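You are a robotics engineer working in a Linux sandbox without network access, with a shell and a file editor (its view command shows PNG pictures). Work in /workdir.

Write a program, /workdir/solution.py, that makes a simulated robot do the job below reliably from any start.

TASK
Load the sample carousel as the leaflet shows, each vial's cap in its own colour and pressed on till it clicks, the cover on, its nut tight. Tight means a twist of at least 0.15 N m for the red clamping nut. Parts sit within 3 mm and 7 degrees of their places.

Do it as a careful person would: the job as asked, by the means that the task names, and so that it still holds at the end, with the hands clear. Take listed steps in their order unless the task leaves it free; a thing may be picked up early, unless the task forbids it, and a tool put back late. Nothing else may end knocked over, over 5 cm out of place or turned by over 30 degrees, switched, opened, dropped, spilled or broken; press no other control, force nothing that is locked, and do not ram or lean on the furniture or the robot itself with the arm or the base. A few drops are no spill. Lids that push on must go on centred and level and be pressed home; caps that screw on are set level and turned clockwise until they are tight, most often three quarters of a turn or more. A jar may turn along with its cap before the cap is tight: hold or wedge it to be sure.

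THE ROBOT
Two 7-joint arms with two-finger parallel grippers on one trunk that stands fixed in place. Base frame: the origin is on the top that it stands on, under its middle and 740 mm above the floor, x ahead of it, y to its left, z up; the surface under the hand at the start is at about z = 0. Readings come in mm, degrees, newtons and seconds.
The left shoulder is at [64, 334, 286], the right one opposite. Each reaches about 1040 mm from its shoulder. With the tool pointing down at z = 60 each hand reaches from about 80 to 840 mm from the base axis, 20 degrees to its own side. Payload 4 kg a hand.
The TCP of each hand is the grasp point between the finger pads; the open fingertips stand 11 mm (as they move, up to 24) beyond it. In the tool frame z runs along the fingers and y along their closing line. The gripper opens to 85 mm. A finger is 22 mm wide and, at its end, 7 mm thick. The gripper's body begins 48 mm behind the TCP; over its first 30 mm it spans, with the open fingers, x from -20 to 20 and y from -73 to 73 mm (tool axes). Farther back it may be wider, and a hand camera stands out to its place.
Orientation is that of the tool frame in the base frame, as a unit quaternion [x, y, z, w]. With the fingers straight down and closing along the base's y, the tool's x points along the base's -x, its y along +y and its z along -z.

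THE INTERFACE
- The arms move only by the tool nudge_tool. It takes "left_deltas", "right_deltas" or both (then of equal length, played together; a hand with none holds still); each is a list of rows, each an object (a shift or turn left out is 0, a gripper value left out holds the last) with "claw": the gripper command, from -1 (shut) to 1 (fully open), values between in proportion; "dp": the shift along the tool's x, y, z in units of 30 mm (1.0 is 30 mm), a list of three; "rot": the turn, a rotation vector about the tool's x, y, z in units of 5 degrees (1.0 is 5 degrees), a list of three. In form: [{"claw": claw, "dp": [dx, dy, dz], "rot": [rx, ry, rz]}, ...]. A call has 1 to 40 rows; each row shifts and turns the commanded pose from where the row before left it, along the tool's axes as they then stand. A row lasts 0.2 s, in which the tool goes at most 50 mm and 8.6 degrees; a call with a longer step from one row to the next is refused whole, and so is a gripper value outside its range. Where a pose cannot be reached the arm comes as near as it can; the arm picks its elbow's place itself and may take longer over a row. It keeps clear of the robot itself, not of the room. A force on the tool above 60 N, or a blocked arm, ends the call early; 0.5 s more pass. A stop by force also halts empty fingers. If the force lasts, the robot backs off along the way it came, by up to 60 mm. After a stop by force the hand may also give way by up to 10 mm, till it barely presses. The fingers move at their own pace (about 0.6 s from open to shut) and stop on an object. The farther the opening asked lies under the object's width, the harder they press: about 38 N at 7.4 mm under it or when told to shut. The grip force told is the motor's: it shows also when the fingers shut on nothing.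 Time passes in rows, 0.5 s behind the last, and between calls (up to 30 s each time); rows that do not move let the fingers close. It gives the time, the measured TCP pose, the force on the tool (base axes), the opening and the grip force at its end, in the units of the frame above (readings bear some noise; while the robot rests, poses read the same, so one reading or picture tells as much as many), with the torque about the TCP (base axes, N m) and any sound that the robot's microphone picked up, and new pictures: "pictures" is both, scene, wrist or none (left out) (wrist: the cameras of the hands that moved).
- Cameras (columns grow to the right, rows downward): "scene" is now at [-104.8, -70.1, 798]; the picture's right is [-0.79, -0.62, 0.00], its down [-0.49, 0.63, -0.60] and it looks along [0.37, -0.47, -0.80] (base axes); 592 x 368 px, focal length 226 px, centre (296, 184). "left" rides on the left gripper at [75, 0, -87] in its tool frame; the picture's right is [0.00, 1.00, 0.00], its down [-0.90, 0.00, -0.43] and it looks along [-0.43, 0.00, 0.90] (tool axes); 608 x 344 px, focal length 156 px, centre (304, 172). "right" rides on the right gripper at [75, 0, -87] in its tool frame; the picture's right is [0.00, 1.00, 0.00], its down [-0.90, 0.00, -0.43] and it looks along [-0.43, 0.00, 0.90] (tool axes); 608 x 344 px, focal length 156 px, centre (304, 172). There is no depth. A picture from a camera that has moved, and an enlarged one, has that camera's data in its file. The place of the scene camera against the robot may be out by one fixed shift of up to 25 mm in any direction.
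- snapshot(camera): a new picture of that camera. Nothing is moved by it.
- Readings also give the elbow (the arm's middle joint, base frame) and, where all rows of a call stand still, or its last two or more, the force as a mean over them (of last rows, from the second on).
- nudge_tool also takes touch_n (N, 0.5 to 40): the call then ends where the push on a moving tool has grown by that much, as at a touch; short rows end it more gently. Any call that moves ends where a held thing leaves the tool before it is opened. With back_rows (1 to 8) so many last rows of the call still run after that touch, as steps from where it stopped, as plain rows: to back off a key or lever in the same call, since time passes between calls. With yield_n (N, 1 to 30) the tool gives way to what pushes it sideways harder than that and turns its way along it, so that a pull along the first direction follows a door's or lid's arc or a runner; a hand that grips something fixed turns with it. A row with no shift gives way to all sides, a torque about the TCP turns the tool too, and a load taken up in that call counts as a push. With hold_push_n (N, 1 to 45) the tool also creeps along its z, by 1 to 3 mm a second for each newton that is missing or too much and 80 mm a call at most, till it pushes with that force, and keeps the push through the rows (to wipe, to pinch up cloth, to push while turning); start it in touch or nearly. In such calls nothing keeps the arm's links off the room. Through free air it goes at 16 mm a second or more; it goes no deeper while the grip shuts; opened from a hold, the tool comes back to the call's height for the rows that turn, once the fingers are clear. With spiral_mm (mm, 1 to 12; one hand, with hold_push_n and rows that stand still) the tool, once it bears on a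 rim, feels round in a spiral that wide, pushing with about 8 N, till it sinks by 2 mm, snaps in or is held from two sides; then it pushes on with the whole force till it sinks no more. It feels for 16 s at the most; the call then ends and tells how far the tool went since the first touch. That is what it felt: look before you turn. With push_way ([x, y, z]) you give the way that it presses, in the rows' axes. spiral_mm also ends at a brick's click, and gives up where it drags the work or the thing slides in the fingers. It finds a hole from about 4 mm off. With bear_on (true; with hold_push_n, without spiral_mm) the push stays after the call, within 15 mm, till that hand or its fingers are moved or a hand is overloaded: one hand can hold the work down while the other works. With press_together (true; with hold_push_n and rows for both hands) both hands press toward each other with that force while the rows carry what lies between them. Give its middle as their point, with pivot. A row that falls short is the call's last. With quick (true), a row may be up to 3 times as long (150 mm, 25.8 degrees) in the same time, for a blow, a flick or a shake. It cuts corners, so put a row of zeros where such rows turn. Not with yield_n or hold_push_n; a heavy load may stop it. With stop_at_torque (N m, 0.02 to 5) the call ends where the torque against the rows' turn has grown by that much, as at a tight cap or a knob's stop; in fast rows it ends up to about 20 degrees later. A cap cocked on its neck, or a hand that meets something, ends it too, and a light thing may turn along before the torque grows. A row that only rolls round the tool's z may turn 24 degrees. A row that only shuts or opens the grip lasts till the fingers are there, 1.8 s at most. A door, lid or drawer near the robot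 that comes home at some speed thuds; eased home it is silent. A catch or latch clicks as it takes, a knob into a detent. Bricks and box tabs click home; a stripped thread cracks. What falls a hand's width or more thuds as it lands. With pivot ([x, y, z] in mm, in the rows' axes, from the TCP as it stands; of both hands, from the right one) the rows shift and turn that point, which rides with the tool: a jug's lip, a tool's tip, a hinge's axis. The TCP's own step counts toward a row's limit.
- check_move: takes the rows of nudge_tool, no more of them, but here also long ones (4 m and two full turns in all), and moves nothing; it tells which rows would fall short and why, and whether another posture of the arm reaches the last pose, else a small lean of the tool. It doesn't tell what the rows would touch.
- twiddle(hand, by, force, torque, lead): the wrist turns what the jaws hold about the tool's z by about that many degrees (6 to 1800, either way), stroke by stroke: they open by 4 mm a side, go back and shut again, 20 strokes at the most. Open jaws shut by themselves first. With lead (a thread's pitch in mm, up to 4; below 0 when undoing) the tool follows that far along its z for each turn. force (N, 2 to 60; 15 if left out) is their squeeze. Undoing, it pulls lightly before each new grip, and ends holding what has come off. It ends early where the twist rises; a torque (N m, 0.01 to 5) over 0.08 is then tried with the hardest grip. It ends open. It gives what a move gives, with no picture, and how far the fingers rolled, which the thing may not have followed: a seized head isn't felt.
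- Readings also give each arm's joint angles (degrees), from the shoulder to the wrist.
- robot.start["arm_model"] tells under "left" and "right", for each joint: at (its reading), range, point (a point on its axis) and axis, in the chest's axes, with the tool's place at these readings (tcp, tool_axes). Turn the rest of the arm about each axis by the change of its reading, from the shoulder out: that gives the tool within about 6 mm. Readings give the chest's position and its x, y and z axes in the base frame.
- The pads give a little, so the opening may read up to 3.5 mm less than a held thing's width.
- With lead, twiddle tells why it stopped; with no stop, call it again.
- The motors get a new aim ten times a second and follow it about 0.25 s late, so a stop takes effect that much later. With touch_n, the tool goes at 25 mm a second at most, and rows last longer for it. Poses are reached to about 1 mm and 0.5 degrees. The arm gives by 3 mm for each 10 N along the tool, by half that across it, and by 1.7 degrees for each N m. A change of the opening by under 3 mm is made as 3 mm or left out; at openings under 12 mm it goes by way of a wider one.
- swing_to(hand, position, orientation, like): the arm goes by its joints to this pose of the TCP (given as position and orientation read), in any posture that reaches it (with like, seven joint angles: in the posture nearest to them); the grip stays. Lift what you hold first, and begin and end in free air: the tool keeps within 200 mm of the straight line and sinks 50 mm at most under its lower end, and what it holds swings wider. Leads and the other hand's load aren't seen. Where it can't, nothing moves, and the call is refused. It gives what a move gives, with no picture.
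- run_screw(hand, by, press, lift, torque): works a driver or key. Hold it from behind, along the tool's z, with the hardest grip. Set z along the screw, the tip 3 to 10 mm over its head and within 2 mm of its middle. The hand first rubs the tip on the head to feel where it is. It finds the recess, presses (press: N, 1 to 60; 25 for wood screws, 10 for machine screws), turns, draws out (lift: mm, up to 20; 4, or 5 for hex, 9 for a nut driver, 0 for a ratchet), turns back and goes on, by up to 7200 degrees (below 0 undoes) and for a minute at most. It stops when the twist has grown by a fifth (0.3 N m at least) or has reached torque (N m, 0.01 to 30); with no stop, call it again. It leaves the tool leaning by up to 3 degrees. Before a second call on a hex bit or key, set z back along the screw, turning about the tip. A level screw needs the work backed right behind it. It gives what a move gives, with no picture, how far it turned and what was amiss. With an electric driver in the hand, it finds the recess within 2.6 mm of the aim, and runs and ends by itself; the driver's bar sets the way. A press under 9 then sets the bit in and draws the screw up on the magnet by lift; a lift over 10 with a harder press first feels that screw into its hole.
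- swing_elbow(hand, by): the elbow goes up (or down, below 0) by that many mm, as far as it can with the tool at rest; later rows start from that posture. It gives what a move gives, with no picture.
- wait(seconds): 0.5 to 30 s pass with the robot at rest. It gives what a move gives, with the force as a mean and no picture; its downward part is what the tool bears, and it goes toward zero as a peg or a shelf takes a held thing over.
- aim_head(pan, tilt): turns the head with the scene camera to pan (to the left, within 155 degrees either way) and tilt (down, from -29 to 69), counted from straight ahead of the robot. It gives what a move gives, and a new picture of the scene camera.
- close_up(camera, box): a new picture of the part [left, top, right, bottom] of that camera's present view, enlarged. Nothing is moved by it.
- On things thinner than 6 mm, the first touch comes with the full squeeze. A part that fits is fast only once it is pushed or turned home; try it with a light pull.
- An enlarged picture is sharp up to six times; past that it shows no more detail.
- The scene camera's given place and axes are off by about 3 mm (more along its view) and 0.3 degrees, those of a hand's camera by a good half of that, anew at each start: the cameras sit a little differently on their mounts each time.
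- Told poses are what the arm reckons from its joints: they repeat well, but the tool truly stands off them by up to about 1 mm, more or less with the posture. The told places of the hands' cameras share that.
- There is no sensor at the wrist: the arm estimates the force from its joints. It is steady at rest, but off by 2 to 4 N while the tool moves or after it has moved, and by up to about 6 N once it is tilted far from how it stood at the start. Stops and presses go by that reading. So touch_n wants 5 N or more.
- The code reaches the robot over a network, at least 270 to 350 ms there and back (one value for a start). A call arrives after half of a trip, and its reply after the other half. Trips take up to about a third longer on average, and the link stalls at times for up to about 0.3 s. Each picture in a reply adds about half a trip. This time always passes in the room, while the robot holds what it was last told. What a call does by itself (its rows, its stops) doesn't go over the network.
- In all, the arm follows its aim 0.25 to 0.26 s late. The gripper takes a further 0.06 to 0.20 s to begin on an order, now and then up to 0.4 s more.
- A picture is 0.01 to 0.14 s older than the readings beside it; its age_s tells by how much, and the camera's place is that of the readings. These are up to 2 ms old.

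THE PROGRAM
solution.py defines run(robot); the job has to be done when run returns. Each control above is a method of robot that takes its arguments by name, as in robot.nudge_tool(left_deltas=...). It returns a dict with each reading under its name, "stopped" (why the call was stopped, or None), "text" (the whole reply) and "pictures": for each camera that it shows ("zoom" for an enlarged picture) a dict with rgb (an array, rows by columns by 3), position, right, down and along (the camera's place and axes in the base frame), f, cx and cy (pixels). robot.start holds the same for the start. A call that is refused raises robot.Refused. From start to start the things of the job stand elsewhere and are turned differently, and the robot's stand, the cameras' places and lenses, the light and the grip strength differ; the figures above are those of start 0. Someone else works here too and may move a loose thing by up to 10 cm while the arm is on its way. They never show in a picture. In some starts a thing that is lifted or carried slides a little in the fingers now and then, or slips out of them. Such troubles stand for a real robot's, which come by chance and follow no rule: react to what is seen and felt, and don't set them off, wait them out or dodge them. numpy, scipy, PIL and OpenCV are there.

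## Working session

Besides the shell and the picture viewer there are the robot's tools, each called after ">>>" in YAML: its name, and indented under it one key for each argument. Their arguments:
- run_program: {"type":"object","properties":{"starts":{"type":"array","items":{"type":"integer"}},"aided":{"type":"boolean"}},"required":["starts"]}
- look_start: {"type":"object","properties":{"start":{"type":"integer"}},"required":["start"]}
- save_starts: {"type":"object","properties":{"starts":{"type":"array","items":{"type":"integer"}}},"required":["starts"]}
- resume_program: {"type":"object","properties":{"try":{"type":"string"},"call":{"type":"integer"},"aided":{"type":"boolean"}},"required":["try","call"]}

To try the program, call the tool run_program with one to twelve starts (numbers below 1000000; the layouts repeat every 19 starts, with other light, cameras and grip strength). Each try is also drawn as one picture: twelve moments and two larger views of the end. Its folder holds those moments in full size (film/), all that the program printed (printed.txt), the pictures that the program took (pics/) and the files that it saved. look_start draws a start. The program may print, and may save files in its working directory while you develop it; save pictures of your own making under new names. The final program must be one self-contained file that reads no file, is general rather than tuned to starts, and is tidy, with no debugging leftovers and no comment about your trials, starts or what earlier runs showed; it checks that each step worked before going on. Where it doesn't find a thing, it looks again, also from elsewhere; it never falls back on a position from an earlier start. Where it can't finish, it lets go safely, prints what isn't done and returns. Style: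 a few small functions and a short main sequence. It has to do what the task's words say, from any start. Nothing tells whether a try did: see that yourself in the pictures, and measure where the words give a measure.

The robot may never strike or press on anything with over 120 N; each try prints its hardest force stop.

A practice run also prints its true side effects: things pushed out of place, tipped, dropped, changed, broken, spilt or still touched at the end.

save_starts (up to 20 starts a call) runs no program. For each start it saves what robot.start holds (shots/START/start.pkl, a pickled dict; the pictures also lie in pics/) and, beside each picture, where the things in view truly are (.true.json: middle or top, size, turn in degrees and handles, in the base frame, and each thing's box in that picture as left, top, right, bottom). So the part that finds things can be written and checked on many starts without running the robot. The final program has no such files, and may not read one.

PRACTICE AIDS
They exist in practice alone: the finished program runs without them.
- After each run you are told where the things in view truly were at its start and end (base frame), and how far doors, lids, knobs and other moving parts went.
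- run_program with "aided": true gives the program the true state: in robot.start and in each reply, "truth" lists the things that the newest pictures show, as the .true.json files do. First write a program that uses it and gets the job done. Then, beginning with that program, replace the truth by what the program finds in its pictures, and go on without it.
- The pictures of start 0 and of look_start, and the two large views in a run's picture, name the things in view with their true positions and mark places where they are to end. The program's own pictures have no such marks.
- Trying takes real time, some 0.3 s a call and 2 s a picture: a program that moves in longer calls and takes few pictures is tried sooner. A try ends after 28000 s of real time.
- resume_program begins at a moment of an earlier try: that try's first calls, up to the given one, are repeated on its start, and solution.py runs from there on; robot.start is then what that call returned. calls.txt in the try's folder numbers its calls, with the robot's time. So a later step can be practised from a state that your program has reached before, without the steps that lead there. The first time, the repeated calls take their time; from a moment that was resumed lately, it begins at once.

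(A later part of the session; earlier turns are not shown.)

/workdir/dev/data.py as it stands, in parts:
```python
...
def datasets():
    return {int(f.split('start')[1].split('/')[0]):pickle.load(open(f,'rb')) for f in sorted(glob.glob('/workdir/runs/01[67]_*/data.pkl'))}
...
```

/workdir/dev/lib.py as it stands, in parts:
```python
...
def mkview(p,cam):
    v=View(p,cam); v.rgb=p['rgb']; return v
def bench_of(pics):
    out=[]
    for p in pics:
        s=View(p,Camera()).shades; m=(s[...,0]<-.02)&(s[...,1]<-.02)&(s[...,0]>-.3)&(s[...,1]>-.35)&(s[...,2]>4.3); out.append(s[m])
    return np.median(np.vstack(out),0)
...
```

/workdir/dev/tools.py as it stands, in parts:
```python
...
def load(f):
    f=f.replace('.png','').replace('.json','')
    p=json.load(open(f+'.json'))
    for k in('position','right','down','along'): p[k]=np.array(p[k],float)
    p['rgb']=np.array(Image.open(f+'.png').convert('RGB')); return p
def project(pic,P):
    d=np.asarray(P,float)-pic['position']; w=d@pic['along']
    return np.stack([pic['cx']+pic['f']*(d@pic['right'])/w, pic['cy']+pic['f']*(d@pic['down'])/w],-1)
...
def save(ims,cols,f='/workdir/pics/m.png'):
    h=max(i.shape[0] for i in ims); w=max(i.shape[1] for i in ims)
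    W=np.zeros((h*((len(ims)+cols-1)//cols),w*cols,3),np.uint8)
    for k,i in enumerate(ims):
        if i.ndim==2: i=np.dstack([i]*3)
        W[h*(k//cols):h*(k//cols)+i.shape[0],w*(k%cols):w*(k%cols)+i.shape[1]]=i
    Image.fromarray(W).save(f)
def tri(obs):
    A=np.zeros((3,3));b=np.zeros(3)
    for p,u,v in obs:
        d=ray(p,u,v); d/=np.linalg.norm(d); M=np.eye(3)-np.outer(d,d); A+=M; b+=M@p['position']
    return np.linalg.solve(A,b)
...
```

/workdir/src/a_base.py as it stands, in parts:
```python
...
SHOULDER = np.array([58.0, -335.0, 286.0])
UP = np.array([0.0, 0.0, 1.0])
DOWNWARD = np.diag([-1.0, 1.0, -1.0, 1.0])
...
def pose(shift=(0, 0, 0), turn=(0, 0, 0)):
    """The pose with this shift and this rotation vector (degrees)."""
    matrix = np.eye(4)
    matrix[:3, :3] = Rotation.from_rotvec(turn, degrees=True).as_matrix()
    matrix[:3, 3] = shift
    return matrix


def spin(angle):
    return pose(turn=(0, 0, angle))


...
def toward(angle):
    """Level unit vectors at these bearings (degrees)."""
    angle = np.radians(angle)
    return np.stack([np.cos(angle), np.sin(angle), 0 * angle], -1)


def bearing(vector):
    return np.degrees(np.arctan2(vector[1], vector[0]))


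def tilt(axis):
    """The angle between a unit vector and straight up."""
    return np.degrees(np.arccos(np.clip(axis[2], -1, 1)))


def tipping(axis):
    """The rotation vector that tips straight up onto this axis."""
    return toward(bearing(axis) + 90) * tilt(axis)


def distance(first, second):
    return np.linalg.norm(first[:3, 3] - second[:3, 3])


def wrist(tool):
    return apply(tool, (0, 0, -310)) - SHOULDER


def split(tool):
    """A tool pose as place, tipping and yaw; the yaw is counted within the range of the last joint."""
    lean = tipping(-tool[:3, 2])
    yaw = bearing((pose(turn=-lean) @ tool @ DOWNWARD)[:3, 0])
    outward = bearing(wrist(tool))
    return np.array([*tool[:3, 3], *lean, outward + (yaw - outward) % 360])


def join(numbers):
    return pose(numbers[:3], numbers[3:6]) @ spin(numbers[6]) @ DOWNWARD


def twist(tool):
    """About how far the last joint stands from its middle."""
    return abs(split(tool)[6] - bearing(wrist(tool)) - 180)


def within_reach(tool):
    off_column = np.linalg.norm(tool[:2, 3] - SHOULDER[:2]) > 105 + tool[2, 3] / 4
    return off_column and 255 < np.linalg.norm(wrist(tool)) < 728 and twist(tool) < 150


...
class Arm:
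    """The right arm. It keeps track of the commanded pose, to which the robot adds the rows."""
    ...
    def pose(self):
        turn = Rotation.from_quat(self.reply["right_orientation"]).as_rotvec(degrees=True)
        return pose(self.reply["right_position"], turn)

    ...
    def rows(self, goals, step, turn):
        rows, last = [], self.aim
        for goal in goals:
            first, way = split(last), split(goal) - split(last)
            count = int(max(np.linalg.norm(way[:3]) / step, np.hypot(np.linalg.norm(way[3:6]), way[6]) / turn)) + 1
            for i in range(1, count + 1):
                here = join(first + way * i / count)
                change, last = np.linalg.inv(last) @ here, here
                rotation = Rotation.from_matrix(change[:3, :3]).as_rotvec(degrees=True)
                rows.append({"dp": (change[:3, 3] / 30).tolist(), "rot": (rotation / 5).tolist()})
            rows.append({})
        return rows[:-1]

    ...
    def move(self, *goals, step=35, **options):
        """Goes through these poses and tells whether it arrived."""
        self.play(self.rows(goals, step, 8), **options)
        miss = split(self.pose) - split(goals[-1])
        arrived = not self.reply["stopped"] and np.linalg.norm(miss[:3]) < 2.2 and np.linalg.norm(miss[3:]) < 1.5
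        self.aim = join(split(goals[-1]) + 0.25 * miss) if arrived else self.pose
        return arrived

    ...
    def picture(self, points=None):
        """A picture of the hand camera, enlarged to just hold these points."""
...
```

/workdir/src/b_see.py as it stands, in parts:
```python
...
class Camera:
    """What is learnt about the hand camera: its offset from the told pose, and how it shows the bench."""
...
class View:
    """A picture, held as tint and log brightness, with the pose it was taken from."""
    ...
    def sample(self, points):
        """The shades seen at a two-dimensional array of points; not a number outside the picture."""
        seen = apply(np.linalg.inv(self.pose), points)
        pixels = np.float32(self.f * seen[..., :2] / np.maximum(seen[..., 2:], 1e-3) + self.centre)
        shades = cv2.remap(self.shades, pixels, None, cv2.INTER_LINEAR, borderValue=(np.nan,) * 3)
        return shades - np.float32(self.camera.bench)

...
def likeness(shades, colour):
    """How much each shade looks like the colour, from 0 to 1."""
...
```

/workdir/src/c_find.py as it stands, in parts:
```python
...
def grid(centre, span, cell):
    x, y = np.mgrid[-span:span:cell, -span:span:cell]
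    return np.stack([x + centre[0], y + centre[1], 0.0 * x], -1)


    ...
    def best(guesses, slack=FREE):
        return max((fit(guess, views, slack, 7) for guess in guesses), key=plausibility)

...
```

```bash
cd /workdir && cat dev/lib.py dev/collect.py dev/evalfind.py dev/data.py dev/mont.py
```

```text
import sys,glob,json,pickle; sys.path.insert(0,'/workdir/dev')
exec(''.join(open(f).read() for f in sorted(glob.glob('/workdir/src/*.py'))))
from data import *
import tools
from tools import save
np.set_printoptions(suppress=True,precision=2,linewidth=170)
def mkview(p,cam):
    v=View(p,cam); v.rgb=p['rgb']; return v
def bench_of(pics):
    out=[]
    for p in pics:
        s=View(p,Camera()).shades; m=(s[...,0]<-.02)&(s[...,1]<-.02)&(s[...,0]>-.3)&(s[...,1]>-.35)&(s[...,2]>4.3); out.append(s[m])
    return np.median(np.vstack(out),0)
def pix(v,P):
    s=apply(np.linalg.inv(v.pose),P); return v.f*s[...,:2]/s[...,2:]+v.centre
def show(v,things,k=1,img=None,col=(255,0,255)):
    im=cv2.resize(v.rgb,None,fx=k,fy=k,interpolation=cv2.INTER_CUBIC) if img is None else img
    for t in things:
        for l in t.kind.outline(apply(np.linalg.inv(t.pose),v.pose[:3,3])):
            for u,w in (pix(v,apply(t.pose,l))+.5)*k:
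                if abs(u)<1e4 and abs(w)<1e4: cv2.circle(im,(int(u),int(w)),1 if k>1 else 0,col,-1)
    return im
def true_carousel(D):
    t=[t for t in D['truth'] if t['name']=='sample carousel'][0]; a=t['yaw']-90
    return Thing(CAROUSEL,None,pose(np.array([*t['centre'][:2],0])-5.9*toward(a))@spin(a))
def calibrated(D):
    cam=Camera(); cam.bench=bench_of(D['survey']); V=[mkview(p,cam) for p in D['car']]
    c=fit(true_carousel(D),V,LEVEL,5,True); return cam,fit(c,V,LEVEL,2,True)

def log(*a): print(*a,file=open('log.txt','a'))
def run(robot):
    import pickle
    arm=Arm(robot); D={}
    T={}
    for t in robot.start['truth']: T.setdefault(t['name'],[]).append(t)
    def mv(*g,**k):
        ok=arm.move(*g,**k); m=split(arm.pose)-split(g[-1]); log('mv',ok,np.round(split(g[-1])[[0,1,2,6]]),np.round(m,2),arm.reply['stopped'],np.round(arm.reply['right_joint angles']))
    def keep(name,p):
        p=dict(p); p['tool']=arm.pose; D.setdefault(name,[]).append(p)
    robot.nudge_tool(left_deltas=[{'dp':[0,1,-.3]}]*5)
    mv(join([420,-560,300,0,0,0,135])); keep('wide',arm.picture())
    try: log(robot.close_up(camera='right',box=[200,50,400,250])['pictures']['zoom']['rgb'].shape)
    except Exception as e: log(e)
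    C=np.array(T['sample carousel'][0]['centre']); C[2]=24
    for yaw in (20,110,200,290):
        mv(pose([*C[:2],170])@spin(yaw+bearing(C-SHOULDER)+25)@DOWNWARD@pose([-40,0,0])); keep('car',arm.picture(np.vstack([ring(C,92),[C+UP*80]])))
    M=np.mean([t['centre'] for n in T for t in T[n] if 'vial' in n or 'cap' in n],0); M[2]=15
    mv(raised(arm.aim,100))
    for side in (-45,-135,135,45):
        L=[l for away in (190,160,130) for l in lookouts(M,side,away,330)]
        if not L: log('none',side); continue
        mv(L[0]); keep('survey',arm.picture(ring(M,200))); keep('wide',arm.picture())
    U=np.array(T['carousel cover'][0]['centre']) if 'carousel cover' in T else C+[190,-140,0]
    mv(join([*(U[:2]+[-90,60]),200,*tipping(-toward(-35)*.26+UP*.966),145])); keep('cover',arm.picture(ring(U+[20,-20,0],140)))
    mv(join([*(U[:2]+[-150,-30]),200,*tipping(-toward(-35)*.26+UP*.966),235])); keep('cover',arm.picture(ring(U+[20,-20,0],140)))
    mv(join([*C[:2],200,0,0,0,135]))
    arm.grip(36)
    P=[t for n in T for t in T[n] if 'vial' in n]; Q=[t for n in T for t in T[n] if 'cap' in n]
    P.sort(key=lambda t:-(t['tilt']+20*('white' in t['name']))); Q.sort(key=lambda t:-(t['tilt']+20*('white' in t['name'])))
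    for t in P[:2]+Q[:3]:
        c=np.array(t['centre']); g=join([*c[:2],120,0,0,0,bearing(c-SHOULDER)+180])
        if not within_reach(g): continue
        mv(raised(g,50),g); keep('hover',dict(arm.picture(np.vstack([ring(c,30),ring(c+UP*20,20)])),thing=t)); mv(raised(g,50))
    D['truth']=robot.start['truth']; D['truth_end']=robot.snapshot(camera='scene')['truth']
    pickle.dump(D,open('data.pkl','wb'))
exec(open('/workdir/dev/lib.py').read())
import time
DS=datasets()
def ev(s):
    D=DS[s]; cam,c=calibrated(D); V=[mkview(p,cam) for p in D['survey']]; t0=time.time()
    c0={22:(342,-415),29:(298,-396),37:(378,-520)}.get(s,(378,-450))
    tr=fit(Thing(TRAY,None,pose([*c0,0])@spin(-45)),V,LEVEL,8)
    P=find_parts(V,tr.pose[:3,3],220,sockets(tr)); out=f'{s} tray {tr.score:.2f} {time.time()-t0:.0f}s '; used=set(); errs=[]
    for t in D['truth']:
        if 'vial' not in t['name'] and 'cap' not in t['name']: continue
        n=t['name'].replace('snap ',''); m=[p for p in P if p.name==n and np.linalg.norm(p.middle-t['centre'])<15]
        if not m: out+=f'\n   MISS {n} {t["centre"]} {t["tilt"]}'; continue
        p=m[0]; used.add(id(p)); e=p.middle-t['centre']; dt=tilt(p.pose[:3,2])-t['tilt']; errs.append([*e,dt,p.score])
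        if np.linalg.norm(e)>2.3 or abs(dt)>5 or p.score<.55: out+=f'\n   off {n} {t["centre"]} tilt {t["tilt"]} {e} {dt:.0f} {p.score:.2f} {p.kind.band}'
    for p in P:
        if id(p) not in used: out+=f'\n   FALSE {p.name} {p.middle} {tilt(p.pose[:3,2]):.0f} {p.score:.2f}'
    return out+f'\n  mean {np.mean(errs,0)} sd {np.std(errs,0)}'
if __name__=='__main__':
    from multiprocessing import Pool
    for o in Pool(2).map(ev,[int(a) for a in sys.argv[1:]] or list(DS)): print(o)
import pickle,glob,numpy as np
def datasets():
    return {int(f.split('start')[1].split('/')[0]):pickle.load(open(f,'rb')) for f in sorted(glob.glob('/workdir/runs/01[67]_*/data.pkl'))}
def things(D): 
    return [t for t in D['truth']]
import sys
from PIL import Image, ImageDraw
out=sys.argv[1]; cols=int(sys.argv[2]); fs=sys.argv[3:]
ims=[Image.open(f).convert('RGB') for f in fs]
w=max(i.width for i in ims); h=max(i.height for i in ims)
W=Image.new('RGB',(w*cols,h*((len(ims)+cols-1)//cols)))
for k,i in enumerate(ims):
    ImageDraw.Draw(i).text((3,3),'/'.join(fs[k].split('/')[-3::2]),fill=(255,255,0))
    W.paste(i,(w*(k%cols),h*(k//cols)))
W.save(out)
```

View /workdir/start0/pics/000_scene.png

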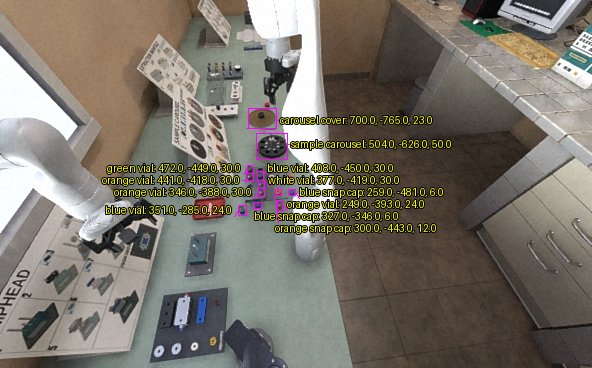

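```bash
cd /workdir && cat dev/tools.py && cat > /tmp/a.py <<'E'
exec(open('/workdir/dev/lib.py').read())
DS=datasets()
ims=[DS[s]['wide'][0]['rgb'] for s in (19,24,29,32,34,35)]
save(np.vstack([np.hstack(ims[i:i+2]) for i in (0,2,4)]))
E
OMP_NUM_THREADS=1 python /tmp/a.py
```

```text
import numpy as np, cv2, json, glob
from PIL import Image
from scipy.optimize import least_squares
from scipy.ndimage import map_coordinates
def load(f):
    f=f.replace('.png','').replace('.json','')
    p=json.load(open(f+'.json'))
    for k in('position','right','down','along'): p[k]=np.array(p[k],float)
    p['rgb']=np.array(Image.open(f+'.png').convert('RGB')); return p
def project(pic,P):
    d=np.asarray(P,float)-pic['position']; w=d@pic['along']
    return np.stack([pic['cx']+pic['f']*(d@pic['right'])/w, pic['cy']+pic['f']*(d@pic['down'])/w],-1)
def ray(pic,u,v): return pic['along']+pic['right']*(u-pic['cx'])/pic['f']+pic['down']*(v-pic['cy'])/pic['f']
def onz(pic,u,v,z):
    d=ray(pic,u,v); return pic['position']+d*(z-pic['position'][2])/d[2]
def circle(c,r,n=60):
    t=np.linspace(0,2*np.pi,n,endpoint=False); return np.asarray(c,float)+r*np.stack([np.cos(t),np.sin(t),0*t],1)
def draw(pic,curves,scale=1,img=None,col=(255,0,255)):
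    im=cv2.resize(pic['rgb'],None,fx=scale,fy=scale,interpolation=cv2.INTER_CUBIC) if img is None else img
    for c in curves:
        for u,v in project(pic,c)*scale:
            if abs(u)<1e4 and abs(v)<1e4: cv2.circle(im,(int(u),int(v)),1,col,-1)
    return im
def save(ims,cols,f='/workdir/pics/m.png'):
    h=max(i.shape[0] for i in ims); w=max(i.shape[1] for i in ims)
    W=np.zeros((h*((len(ims)+cols-1)//cols),w*cols,3),np.uint8)
    for k,i in enumerate(ims):
        if i.ndim==2: i=np.dstack([i]*3)
        W[h*(k//cols):h*(k//cols)+i.shape[0],w*(k%cols):w*(k%cols)+i.shape[1]]=i
    Image.fromarray(W).save(f)
def tri(obs):
    A=np.zeros((3,3));b=np.zeros(3)
    for p,u,v in obs:
        d=ray(p,u,v); d/=np.linalg.norm(d); M=np.eye(3)-np.outer(d,d); A+=M; b+=M@p['position']
    return np.linalg.solve(A,b)
def onaxis(pic,u,v,xy):
    "z and miss distance of the ray against a vertical axis"
    d=ray(pic,u,v); t=(np.array(xy)-pic['position'][:2])@d[:2]/(d[:2]@d[:2]); P=pic['position']+t*d
    return round(P[2],1), round(np.linalg.norm(P[:2]-xy),1)Traceback (most recent call last):
  File "/tmp/a.py", line 4, in <module>
    save(np.vstack([np.hstack(ims[i:i+2]) for i in (0,2,4)]))
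    ~~~~^^^^^^^^^^^^^^^^^^^^^^^^^^^^^^^^^^^^^^^^^^^^^^^^^^^^^
TypeError: save() missing 1 required positional argument: 'cols'
```

```bash
cd /workdir && cat > /tmp/a.py <<'E'
exec(open('/workdir/dev/lib.py').read())
DS=datasets()
save([DS[s]['wide'][0]['rgb'] for s in (19,24,29,32,34,35)],2)
E
OMP_NUM_THREADS=1 python /tmp/a.py
```

```text
(no output)
```

View /workdir/pics/m.png

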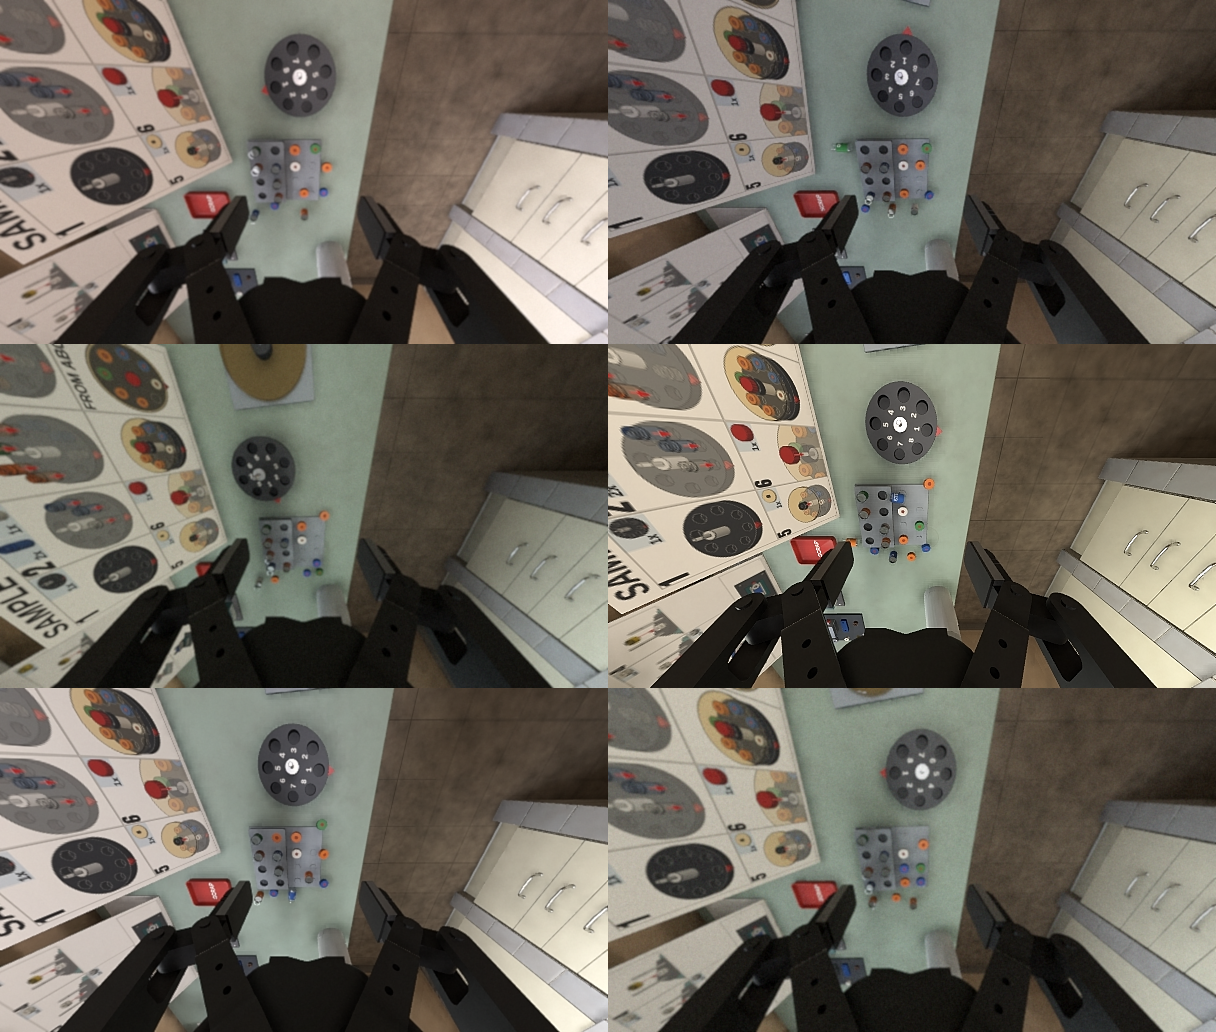

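```bash
cd /workdir && cat > /tmp/a.py <<'E'
exec(open('/workdir/dev/lib.py').read())
DS=datasets(); ims=[]
for s,D in DS.items():
    cam=Camera(); v=mkview(D['wide'][0],cam); b=bench_of(D['survey']); sh=v.shades
    fl=np.median(sh[20:100,420:520].reshape(-1,3),0); fg=np.median(sh[290:340,260:340].reshape(-1,3),0)
    print(s,'bench',b,'floor',fl-b,'finger',fg-b, len(D['wide']))
for s in (19,24,29,32,34,37):
    D=DS[s]; cam=Camera(); cam.bench=bench_of(D['survey']); V=[mkview(p,cam) for p in D['wide']]
    A=grid((450,-520),450,3)
    S=np.array([v.sample(A) for v in V]); L=np.nanmax(np.nan_to_num(likeness(S,'bench')),0)
    m=np.nan_to_num(np.nanmedian(S,0)); rgb=np.exp(np.stack([m[...,0],0*m[...,0],m[...,1]],-1)+m[...,2:])*140
    ims+= [np.clip(rgb,0,255).astype(np.uint8)[::-1,::-1],(L*255).astype(np.uint8)[::-1,::-1]]
save(ims,4)
E
OMP_NUM_THREADS=1 python /tmp/a.py 2>&1 | grep -v Warn
```

```text
  m=np.nan_to_num(np.nanmedian(S,0)); rgb=np.exp(np.stack([m[...,0],0*m[...,0],m[...,1]],-1)+m[...,2:])*140
19 bench [-0.04 -0.08  5.01] floor [ 0.22 -0.07 -0.52] finger [ 0.17 -0.07 -1.87] 5
22 bench [-0.06 -0.08  5.21] floor [ 0.27 -0.15 -0.94] finger [ 0.14 -0.07 -1.77] 5
24 bench [-0.09 -0.04  4.92] floor [ 0.25 -0.14 -0.67] finger [ 0.17 -0.07 -1.91] 5
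25 bench [-0.08 -0.07  5.19] floor [ 0.22 -0.08 -0.73] finger [ 0.13 -0.06 -1.88] 5
26 bench [-0.11 -0.08  4.64] floor [ 0.25 -0.16 -0.73] finger [ 0.18 -0.09 -2.08] 5
29 bench [-0.1  -0.11  4.96] floor [ 0.24 -0.11 -0.96] finger [ 0.12 -0.09 -1.98] 4
30 bench [-0.07 -0.08  5.1 ] floor [ 0.23 -0.13 -0.58] finger [ 0.16 -0.07 -1.82] 5
32 bench [-0.07 -0.12  5.08] floor [ 0.23 -0.13 -0.78] finger [ 0.15 -0.09 -1.83] 5
34 bench [-0.07 -0.06  5.02] floor [ 0.24 -0.14 -0.84] finger [ 0.14 -0.06 -1.89] 5
35 bench [-0.09 -0.1   4.98] floor [ 0.23 -0.1  -0.73] finger [ 0.14 -0.07 -1.83] 5
37 bench [-0.1  -0.09  5.07] floor [ 0.19 -0.06 -0.71] finger [ 0.13 -0.07 -1.88] 5
```

View /workdir/pics/m.png

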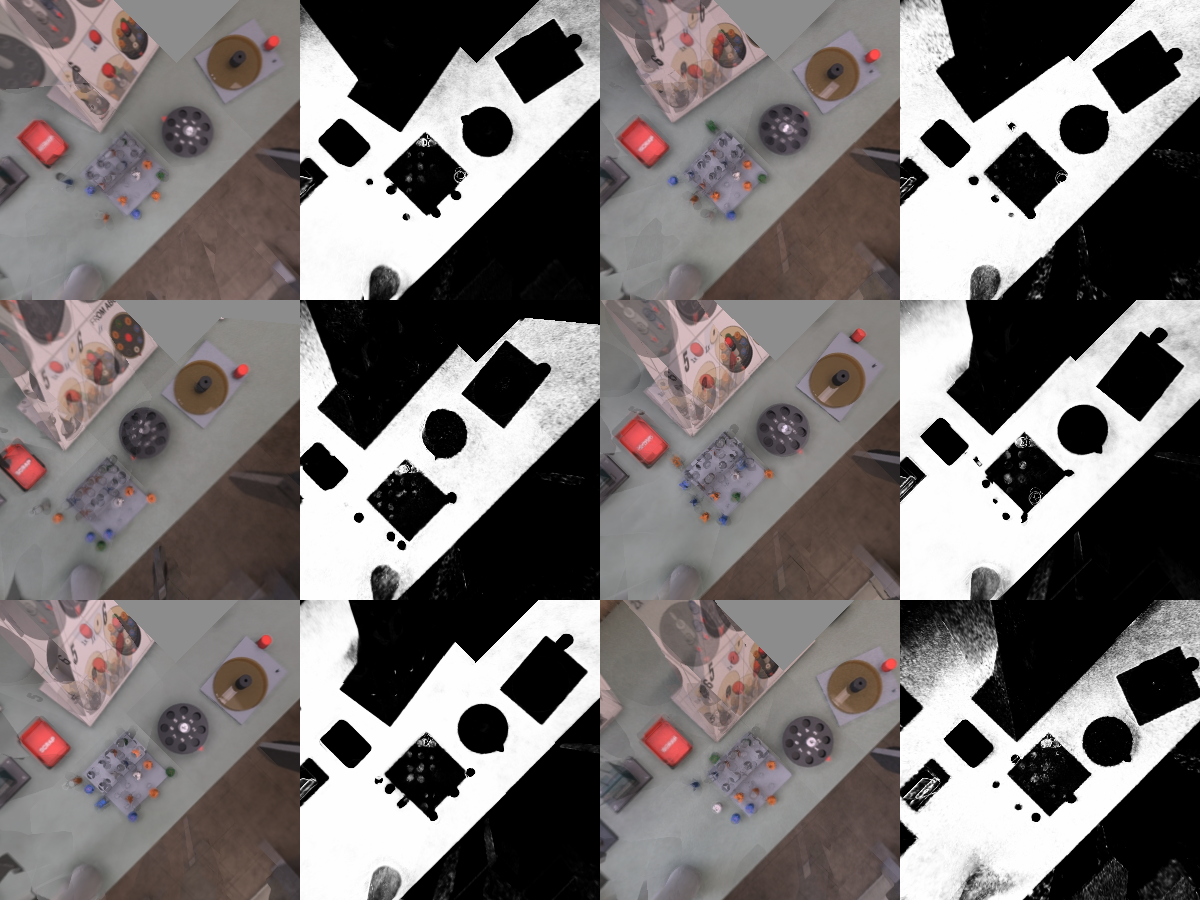

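```bash
cd /workdir && python - <<'E'
import re
s=open('src/a_base.py').read()
s=s.replace('''    """A tool pose as place, tipping and yaw; the yaw is counted within the range of the last joint."""
    lean = tipping(-tool[:3, 2])
    yaw = bearing((pose(turn=-lean) @ tool @ DOWNWARD)[:3, 0])
    outward = bearing(wrist(tool))
    return np.array([*tool[:3, 3], *lean, outward + (yaw - outward) % 360])


def join(numbers):
    return pose(numbers[:3], numbers[3:6]) @ spin(numbers[6]) @ DOWNWARD
''','''    """A tool pose as radius and bearing from the shoulder, height, tipping, and yaw within the last joint's range."""
    out = tool[:3, 3] - SHOULDER
    lean = tipping(-tool[:3, 2])
    yaw = bearing((pose(turn=-lean) @ tool @ DOWNWARD)[:3, 0])
    outward = bearing(wrist(tool))
    return np.array([np.hypot(*out[:2]), bearing(out), out[2], *lean, outward + (yaw - outward) % 360])


def join(numbers):
    radius, angle, height, *lean, yaw = numbers
    return pose(SHOULDER + radius * toward(angle) + height * UP, lean) @ spin(yaw) @ DOWNWARD


def between(start, end, step, turn):
    """The poses after the start on the way to the end, at most a step and a turn apart."""
    first, way = split(start), split(end) - split(start)
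    length = max(distance(start, end), np.radians(abs(way[1])) * (first[0] + max(way[0], 0)))
    count = int(max(length / step, np.linalg.norm(way[3:]) / turn)) + 1
    return [join(first + way * i / count) for i in range(1, count + 1)]
''')
s=s.replace('''    off_column = np.linalg.norm(tool[:2, 3] - SHOULDER[:2]) > 105 + tool[2, 3] / 4
    return off_column and 255 < np.linalg.norm(wrist(tool)) < 728 and twist(tool) < 150
''','''    """Whether the arm gets there with its elbow up and ahead of the shoulder, and no joint near its stop."""
    out, up = np.hypot(*wrist(tool)[:2]), wrist(tool)[2]
    ahead = out > 30 and np.hypot(out - 25, up - 420) > 314 or out > 340
    return ahead and 252 < np.hypot(out, up) < 728 and twist(tool) < 155
''')
s=s.replace('''            first, way = split(last), split(goal) - split(last)
            count = int(max(np.linalg.norm(way[:3]) / step, np.hypot(np.linalg.norm(way[3:6]), way[6]) / turn)) + 1
            for i in range(1, count + 1):
                here = join(first + way * i / count)
''','''            for here in between(last, goal, step, turn):
''')
s=s.replace('''not self.reply["stopped"] and np.linalg.norm(miss[:3]) < 2.2 and''','''not self.reply["stopped"] and distance(self.pose, goals[-1]) < 2.2 and''')
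open('src/a_base.py','w').write(s)
E
cat > dev/collect.py <<'E'

def log(*a): print(*a,file=open('log.txt','a'))
def run(robot):
    import pickle
    arm=Arm(robot); D={}
    def mv(*g,**k):
        ok=arm.move(*g,**k); m=split(arm.pose)-split(g[-1]); log('mv',ok,np.round(split(g[-1])[[0,1,2,6]]),np.round(m,2),arm.reply['stopped'],np.round(arm.reply['right_joint angles']))
    def keep(name,p):
        p=dict(p); p['tool']=arm.pose; D.setdefault(name,[]).append(p)
    robot.nudge_tool(left_deltas=[{'dp':[0,1,-.3]}]*5)
    for r,a,y in ((350,-70,180),(350,-35,180),(350,0,180),(500,-5,100),(630,-15,90),(630,-35,90),(630,-55,180),(630,-55,270),(500,-65,260)):
        mv(join([r,a,14,0,0,0,a+y])); keep('wide',arm.picture())
    D['truth']=robot.start['truth']
    pickle.dump(D,open('data.pkl','wb'))
E
cat src/a_base.py dev/collect.py > solution.py
```

```text
(no output)
```

>>> run_program:
  starts: [3,10,13,18]
  aided: true

```text
start 3: the program ran to its end; ended at 32 s after 19 calls; force stops 0; side effects: none; picture: runs/018_start3/film.png
truly, at the start (base frame, mm): sample carousel middle [483.0, -564.0, 50.0], turned -145.0 degrees; white vial middle [342.0, -384.0, 30.0], turned -45.0 degrees; blue vial middle [224.0, -352.0, 24.0], turned -158.0 degrees; blue vial middle [373.0, -415.0, 30.0], turned -45.0 degrees; orange vial middle [261.0, -249.0, 24.0], turned 76.0 degrees; green vial middle [436.0, -414.0, 30.0], turned -45.0 degrees; orange vial middle [374.0, -351.0, 30.0], turned -45.0 degrees; orange vial middle [356.0, -502.0, 30.0], turned -178.0 degrees; carousel cover middle [622.0, -712.0, 23.0], turned 125.0 degrees; white snap cap middle [339.0, -449.0, 12.0], turned 135.0 degrees; blue snap cap middle [203.0, -401.0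, 6.0], turned 99.0 degrees; blue snap cap middle [308.0, -418.0, 12.0], turned 135.0 degrees; orange snap cap middle [295.0, -517.0, 6.0], turned -82.0 degrees; green snap cap middle [276.0, -449.0, 12.0], turned 135.0 degrees; orange snap cap middle [276.0, -387.0, 12.0], turned 135.0 degrees; orange snap cap middle [261.0, -319.0, 6.0], turned 63.0 degrees
truly, at the end (base frame, mm): sample carousel middle [483.0, -564.0, 50.0], turned -145.0 degrees; white vial middle [342.0, -384.0, 30.0], turned -45.0 degrees; blue vial middle [224.0, -352.0, 24.0], turned -158.0 degrees; blue vial middle [373.0, -415.0, 30.0], turned -45.0 degrees; orange vial middle [261.0, -249.0, 24.0], turned 76.0 degrees; green vial middle [436.0, -414.0, 30.0], turned -45.0 degrees; orange vial middle [374.0, -351.0, 30.0], turned -45.0 degrees; orange vial middle [356.0, -502.0, 30.0], turned -178.0 degrees; carousel cover middle [622.0, -712.0, 23.0], turned 125.0 degrees; white snap cap middle [339.0, -449.0, 12.0], turned 135.0 degrees; blue snap cap middle [203.0, -401.0, 6.0], turned 99.0 degrees; blue snap cap middle [308.0, -418.0, 12.0], turned 135.0 degrees; orange snap cap middle [295.0, -517.0, 6.0], turned -82.0 degrees; green snap cap middle [276.0, -449.0, 12.0], turned 135.0 degrees; orange snap cap middle [276.0, -387.0, 12.0], turned 135.0 degrees; orange snap cap middle [261.0, -319.0, 6.0], turned 63.0 degrees

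start 10: the program ran to its end; ended at 31 s after 19 calls; force stops 0; side effects: none; picture: runs/018_start10/film.png
truly, at the start (base frame, mm): sample carousel middle [489.0, -503.0, 50.0], turned -114.0 degrees; white vial middle [282.0, -215.0, 24.0], turned 90.0 degrees; blue vial middle [299.0, -302.0, 30.0], turned -44.0 degrees; blue vial middle [330.0, -396.0, 30.0], turned -44.0 degrees; orange vial middle [267.0, -335.0, 30.0], turned -44.0 degrees; green vial middle [394.0, -394.0, 30.0], turned -44.0 degrees; orange vial middle [331.0, -332.0, 30.0], turned -44.0 degrees; orange vial middle [362.0, -363.0, 30.0], turned -44.0 degrees; carousel cover middle [627.0, -668.0, 23.0], turned 141.0 degrees; white snap cap middle [297.0, -430.0, 12.0], turned 136.0 degrees; blue snap cap middle [203.0, -400.0, 12.0], turned 136.0 degrees; blue snap cap middle [190.0, -346.0, 6.0], turned 47.0 degrees; orange snap cap middle [307.0, -525.0, 9.0], turned 158.0 degrees; green snap cap middle [163.0, -377.0, 6.0], turned 45.0 degrees; orange snap cap middle [246.0, -250.0, 6.0], turned 46.0 degrees; orange snap cap middle [328.0, -461.0, 12.0], turned 136.0 degrees
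truly, at the end (base frame, mm): sample carousel middle [489.0, -503.0, 50.0], turned -114.0 degrees; white vial middle [282.0, -215.0, 24.0], turned 90.0 degrees; blue vial middle [299.0, -302.0, 30.0], turned -44.0 degrees; blue vial middle [330.0, -396.0, 30.0], turned -44.0 degrees; orange vial middle [267.0, -335.0, 30.0], turned -44.0 degrees; green vial middle [394.0, -394.0, 30.0], turned -44.0 degrees; orange vial middle [331.0, -332.0, 30.0], turned -44.0 degrees; orange vial middle [362.0, -363.0, 30.0], turned -44.0 degrees; carousel cover middle [627.0, -668.0, 23.0], turned 141.0 degrees; white snap cap middle [297.0, -430.0, 12.0], turned 136.0 degrees; blue snap cap middle [203.0, -400.0, 12.0], turned 136.0 degrees; blue snap cap middle [190.0, -346.0, 6.0], turned 47.0 degrees; orange snap cap middle [307.0, -525.0, 9.0], turned 158.0 degrees; green snap cap middle [163.0, -377.0, 6.0], turned 45.0 degrees; orange snap cap middle [246.0, -250.0, 6.0], turned 46.0 degrees; orange snap cap middle [328.0, -461.0, 12.0], turned 136.0 degrees

start 13: the program ran to its end; ended at 29 s after 19 calls; force stops 0; side effects: none; picture: runs/018_start13/film.png
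truly, at the start (base frame, mm): sample carousel middle [502.0, -623.0, 50.0], turned -51.0 degrees; white vial middle [377.0, -419.0, 30.0], turned -45.0 degrees; blue vial middle [295.0, -361.0, 24.0], turned 176.0 degrees; blue vial middle [414.0, -502.0, 27.0], turned 97.0 degrees; orange vial middle [346.0, -388.0, 30.0], turned -45.0 degrees; green vial middle [471.0, -449.0, 30.0], turned -45.0 degrees; orange vial middle [412.0, -307.0, 11.0], turned 132.0 degrees; orange vial middle [441.0, -418.0, 30.0], turned -45.0 degrees; carousel cover middle [648.0, -771.0, 23.0], turned 141.0 degrees; white snap cap middle [374.0, -484.0, 12.0], turned 135.0 degrees; blue snap cap middle [244.0, -446.0, 9.0], turned -22.0 degrees; blue snap cap middle [344.0, -331.0, 6.0], turned 45.0 degrees; orange snap cap middle [378.0, -579.0, 10.0], turned 14.0 degrees; green snap cap middle [312.0, -484.0, 12.0], turned 135.0 degrees; orange snap cap middle [312.0, -422.0, 12.0], turned 135.0 degrees; orange snap cap middle [250.0, -391.0, 6.0], turned 125.0 degrees
truly, at the end (base frame, mm): sample carousel middle [502.0, -623.0, 50.0], turned -51.0 degrees; white vial middle [377.0, -419.0, 30.0], turned -45.0 degrees; blue vial middle [295.0, -361.0, 24.0], turned 176.0 degrees; blue vial middle [414.0, -502.0, 27.0], turned 97.0 degrees; orange vial middle [346.0, -388.0, 30.0], turned -45.0 degrees; green vial middle [471.0, -449.0, 30.0], turned -45.0 degrees; orange vial middle [412.0, -307.0, 11.0], turned 132.0 degrees; orange vial middle [441.0, -418.0, 30.0], turned -45.0 degrees; carousel cover middle [648.0, -771.0, 23.0], turned 141.0 degrees; white snap cap middle [374.0, -484.0, 12.0], turned 135.0 degrees; blue snap cap middle [244.0, -446.0, 9.0], turned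 -22.0 degrees; blue snap cap middle [344.0, -331.0, 6.0], turned 45.0 degrees; orange snap cap middle [378.0, -579.0, 10.0], turned 14.0 degrees; green snap cap middle [312.0, -484.0, 12.0], turned 135.0 degrees; orange snap cap middle [312.0, -422.0, 12.0], turned 135.0 degrees; orange snap cap middle [250.0, -391.0, 6.0], turned 125.0 degrees

start 18: the program ran to its end; ended at 30 s after 19 calls; force stops 0; side effects: none; picture: runs/018_start18/film.png
truly, at the start (base frame, mm): sample carousel middle [471.0, -695.0, 50.0], turned -40.0 degrees; white vial middle [377.0, -490.0, 30.0], turned -45.0 degrees; blue vial middle [378.0, -426.0, 30.0], turned -45.0 degrees; blue vial middle [346.0, -364.0, 24.0], turned 164.0 degrees; orange vial middle [330.0, -541.0, 30.0], turned -9.0 degrees; green vial middle [472.0, -520.0, 30.0], turned -45.0 degrees; orange vial middle [409.0, -457.0, 30.0], turned -45.0 degrees; orange vial middle [441.0, -489.0, 30.0], turned -45.0 degrees; carousel cover middle [630.0, -826.0, 23.0], turned 115.0 degrees; white snap cap middle [280.0, -428.0, 6.0], turned 93.0 degrees; blue snap cap middle [281.0, -524.0, 12.0], turned 135.0 degrees; blue snap cap middle [247.0, -481.0, 6.0], turned -162.0 degrees; orange snap cap middle [303.0, -586.0, 10.0], turned 113.0 degrees; green snap cap middle [423.0, -419.0, 6.0], turned 43.0 degrees; orange snap cap middle [312.0, -493.0, 12.0], turned 135.0 degrees; orange snap cap middle [405.0, -586.0, 12.0], turned 135.0 degrees
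truly, at the end (base frame, mm): sample carousel middle [471.0, -695.0, 50.0], turned -40.0 degrees; white vial middle [377.0, -490.0, 30.0], turned -45.0 degrees; blue vial middle [378.0, -426.0, 30.0], turned -45.0 degrees; blue vial middle [346.0, -364.0, 24.0], turned 164.0 degrees; orange vial middle [330.0, -541.0, 30.0], turned -9.0 degrees; green vial middle [472.0, -520.0, 30.0], turned -45.0 degrees; orange vial middle [409.0, -457.0, 30.0], turned -45.0 degrees; orange vial middle [441.0, -489.0, 30.0], turned -45.0 degrees; carousel cover middle [630.0, -826.0, 23.0], turned 115.0 degrees; white snap cap middle [280.0, -428.0, 6.0], turned 93.0 degrees; blue snap cap middle [281.0, -524.0, 12.0], turned 135.0 degrees; blue snap cap middle [247.0, -481.0, 6.0], turned -162.0 degrees; orange snap cap middle [303.0, -586.0, 10.0], turned 113.0 degrees; green snap cap middle [423.0, -419.0, 6.0], turned 43.0 degrees; orange snap cap middle [312.0, -493.0, 12.0], turned 135.0 degrees; orange snap cap middle [405.0, -586.0, 12.0], turned 135.0 degrees
```

```bash
cd /workdir && cat runs/018_start10/log.txt && cat > /tmp/a.py <<'E'
exec(open('/workdir/dev/lib.py').read())
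D=pickle.load(open('runs/018_start10/data.pkl','rb'))
save([cv2.resize(p['rgb'],None,fx=.7,fy=.7,interpolation=cv2.INTER_AREA) for p in D['wide']],3)
E
OMP_NUM_THREADS=1 python /tmp/a.py 2>&1 | grep -v Warn
```

```text
mv True [350. -70.  14. 110.] [-0.06  0.02  0.5  -0.07 -0.09  0.   -0.05] None [-52.   7.  22. 100.  -3.  73.   4.]
mv True [350. -35.  14. 145.] [0.14 0.17 0.2  0.03 0.11 0.   0.34] None [-31.   7.   5. 100.  -1.  73.   2.]
mv True [350.   0.  14. 180.] [ 1.    0.16  0.2  -0.34  0.11  0.    0.11] None [-10.   7. -11. 100.   2.  73.  -1.]
mv True [500.  -5.  14.  95.] [ 0.61 -0.01  0.5   0.25 -0.07  0.   -0.06] None [ -4.  27.   3.  73.  -2.  80. -78.]
mv True [630. -15.  14.  75.] [ 0.77 -0.06  1.1   0.18  0.14  0.    0.05] None [-14.  50.   9.  31.  -7. 100. -87.]
mv True [630. -35.  14.  55.] [-0.16  0.07 -0.6   0.05 -0.1   0.   -0.08] None [-32.  50.  12.  31. -10. 100. -86.]
mv True [630. -55.  14. 125.] [ 0.12  0.04  0.2   0.15 -0.21  0.   -0.03] None [-55.  50.   2.  30.  -2. 100.   1.]
mv True [630. -55.  14. 215.] [-0.02  0.04  0.6  -0.07 -0.14  0.    0.17] None [-58.  50. -11.  30.   8. 100.  88.]
mv True [500. -65.  14. 195.] [ 0.44 -0.01 -0.5  -0.13  0.1   0.    0.06] None [-72.  28. -11.  72.   5.  81.  77.]
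```

View /workdir/pics/m.png

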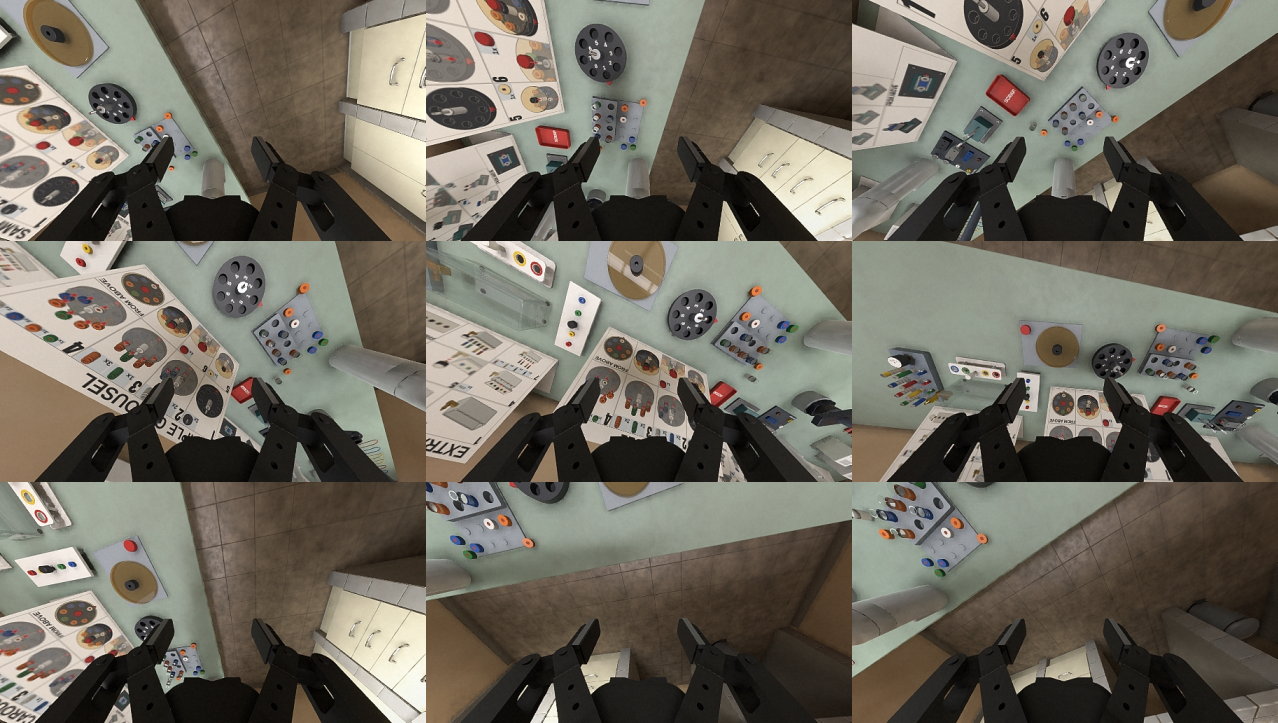

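```bash
cd /workdir && cat > /tmp/a.py <<'E'
exec(open('/workdir/dev/lib.py').read())
for s in (10,3,13,18):
    D=pickle.load(open(f'runs/018_start{s}/data.pkl','rb'))
    P=D['wide']; sift=cv2.SIFT_create(); F=[sift.detectAndCompute(cv2.resize(cv2.cvtColor(p['rgb'],cv2.COLOR_RGB2GRAY),None,fx=2,fy=2),None) for p in P]
    X=[]
    for i in range(7):
      for j in range(i):
        for m,n in cv2.BFMatcher().knnMatch(F[i][1],F[j][1],k=2):
            if m.distance<.8*n.distance:
                u=np.array(F[i][0][m.queryIdx].pt)/2+.25; v=np.array(F[j][0][m.trainIdx].pt)/2+.25
                for p in (P[i],P[j]):
                    for k in ('position','right','down','along'): p[k]=np.array(p[k])
                x=tools.tri([(P[i],*u),(P[j],*v)])
                if np.linalg.norm(tools.project(P[i],x)-u)<2 and np.linalg.norm(tools.project(P[j],x)-v)<2 and 30<x[2]<400 and 450<x[0]<900 and -650<x[1]<-150 and np.linalg.norm(u-v)>15: X.append(x)
    X=np.array(X); best=None; rng=np.random.default_rng(0)
    for _ in range(2000):
        a,b,c=X[rng.choice(len(X),3,False)]; n=np.cross(b-a,c-a); n/=np.linalg.norm(n)+1e-9; k=abs((X-a)@n)<4
        if best is None or k.sum()>best[0].sum(): best=k,n*np.sign(n[2]),a
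    k,n,a=best; Y=X[k]; print(s,len(X),k.sum(),'slope',tilt(n),'facing',bearing(n),'top',Y[Y[:,2].argsort()[-3:]])
E
OMP_NUM_THREADS=1 python /tmp/a.py 2>&1 | grep -v Warn
```

```text
10 302 302 slope 90.0 facing 0.0 top [[ 617.48 -250.88  237.22]
 [ 693.56 -314.76  237.31]
 [ 537.69 -371.    253.94]]
3 198 198 slope 90.0 facing -0.0 top [[ 674.96 -323.47  246.5 ]
 [ 747.21 -398.94  247.72]
 [ 747.21 -398.94  247.72]]
13 103 103 slope 90.0 facing 0.0 top [[ 709.25 -373.55  250.4 ]
 [ 704.08 -367.4   250.98]
 [ 682.98 -343.19  255.04]]
18 103 103 slope 90.0 facing -0.0 top [[ 680.03 -436.91  244.28]
 [ 648.95 -401.11  245.82]
 [ 637.67 -383.41  255.16]]
```

```bash
cd /workdir && sed -i 's/X=np.array(X); best/X=np.unique(np.round(X),axis=0); best/; s/n\/=np.linalg.norm(n)+1e-9; k=abs((X-a)@n)<4/k=(abs((X-a)@n)<4*np.linalg.norm(n))\&(np.linalg.norm(n)>100); n\/=np.linalg.norm(n)+1e-9/' /tmp/a.py && cat >> /tmp/a.py <<'E'
    v=View(P[4],Camera()); e=np.cross(UP,n); e/=np.linalg.norm(e); u=np.cross(n,e); a0=a-u*a[2]/u[2]
    G=a0+np.arange(0,400,1.)[:,None,None]*u+np.arange(-400,400,1.)[None,:,None]*e
    out=[]
    for i in (1,3,4,6):
        v=View(P[i],Camera()); sh=np.nan_to_num(v.sample(G)); out.append(np.clip(np.exp(np.stack([sh[...,0],0*sh[...,0],sh[...,1]],-1)+sh[...,2:]),0,255).astype(np.uint8)[::-1])
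    if s==10: save(out[:2],2); print('u',u)
E
OMP_NUM_THREADS=1 python /tmp/a.py 2>&1 | grep -v Warn | grep -v '^ \['
```

```text
10 291 184 slope 59.9237791210466 facing -132.14333101260584 top [[ 616. -256.  227.]
u [0.34 0.37 0.87]
3 181 124 slope 59.703413187599175 facing -134.6239922134427 top [[ 685. -339.  245.]
13 94 85 slope 60.161615220298685 facing -133.93846767252106 top [[ 709. -374.  250.]
18 93 87 slope 60.01475966312276 facing -133.82306719074447 top [[ 680. -437.  244.]
```

View /workdir/pics/m.png

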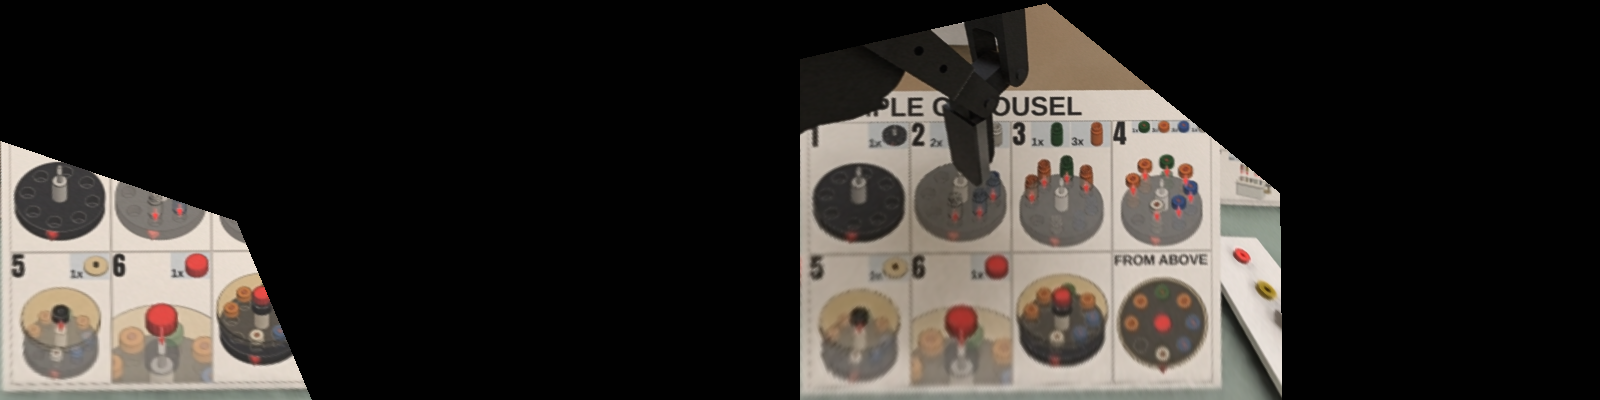

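```bash
cd /workdir && cat > /tmp/a.py <<'E'
exec(open('/workdir/dev/lib.py').read())
ims=[]
for s in (10,3,13,18):
    D=pickle.load(open(f'runs/018_start{s}/data.pkl','rb')); cam=Camera(); cam.bench=bench_of(D['wide'][1:3]); V=[mkview(p,cam) for p in D['wide']]
    A=grid((550,-450),600,4); S=np.array([v.sample(A) for v in V]); L=np.nanmax(np.nan_to_num(likeness(S,'bench')),0)
    im=np.dstack([(L*255).astype(np.uint8)]*3); k=A[...,0]+A[...,1]
    for c in (-520,0,200,400,600): im[abs(k-c)<3]=(255,0,0)
    ims.append(im[::-1,::-1])
save(ims,4)
E
OMP_NUM_THREADS=1 python /tmp/a.py 2>&1 | grep -v Warn
```

```text
(no output)
```

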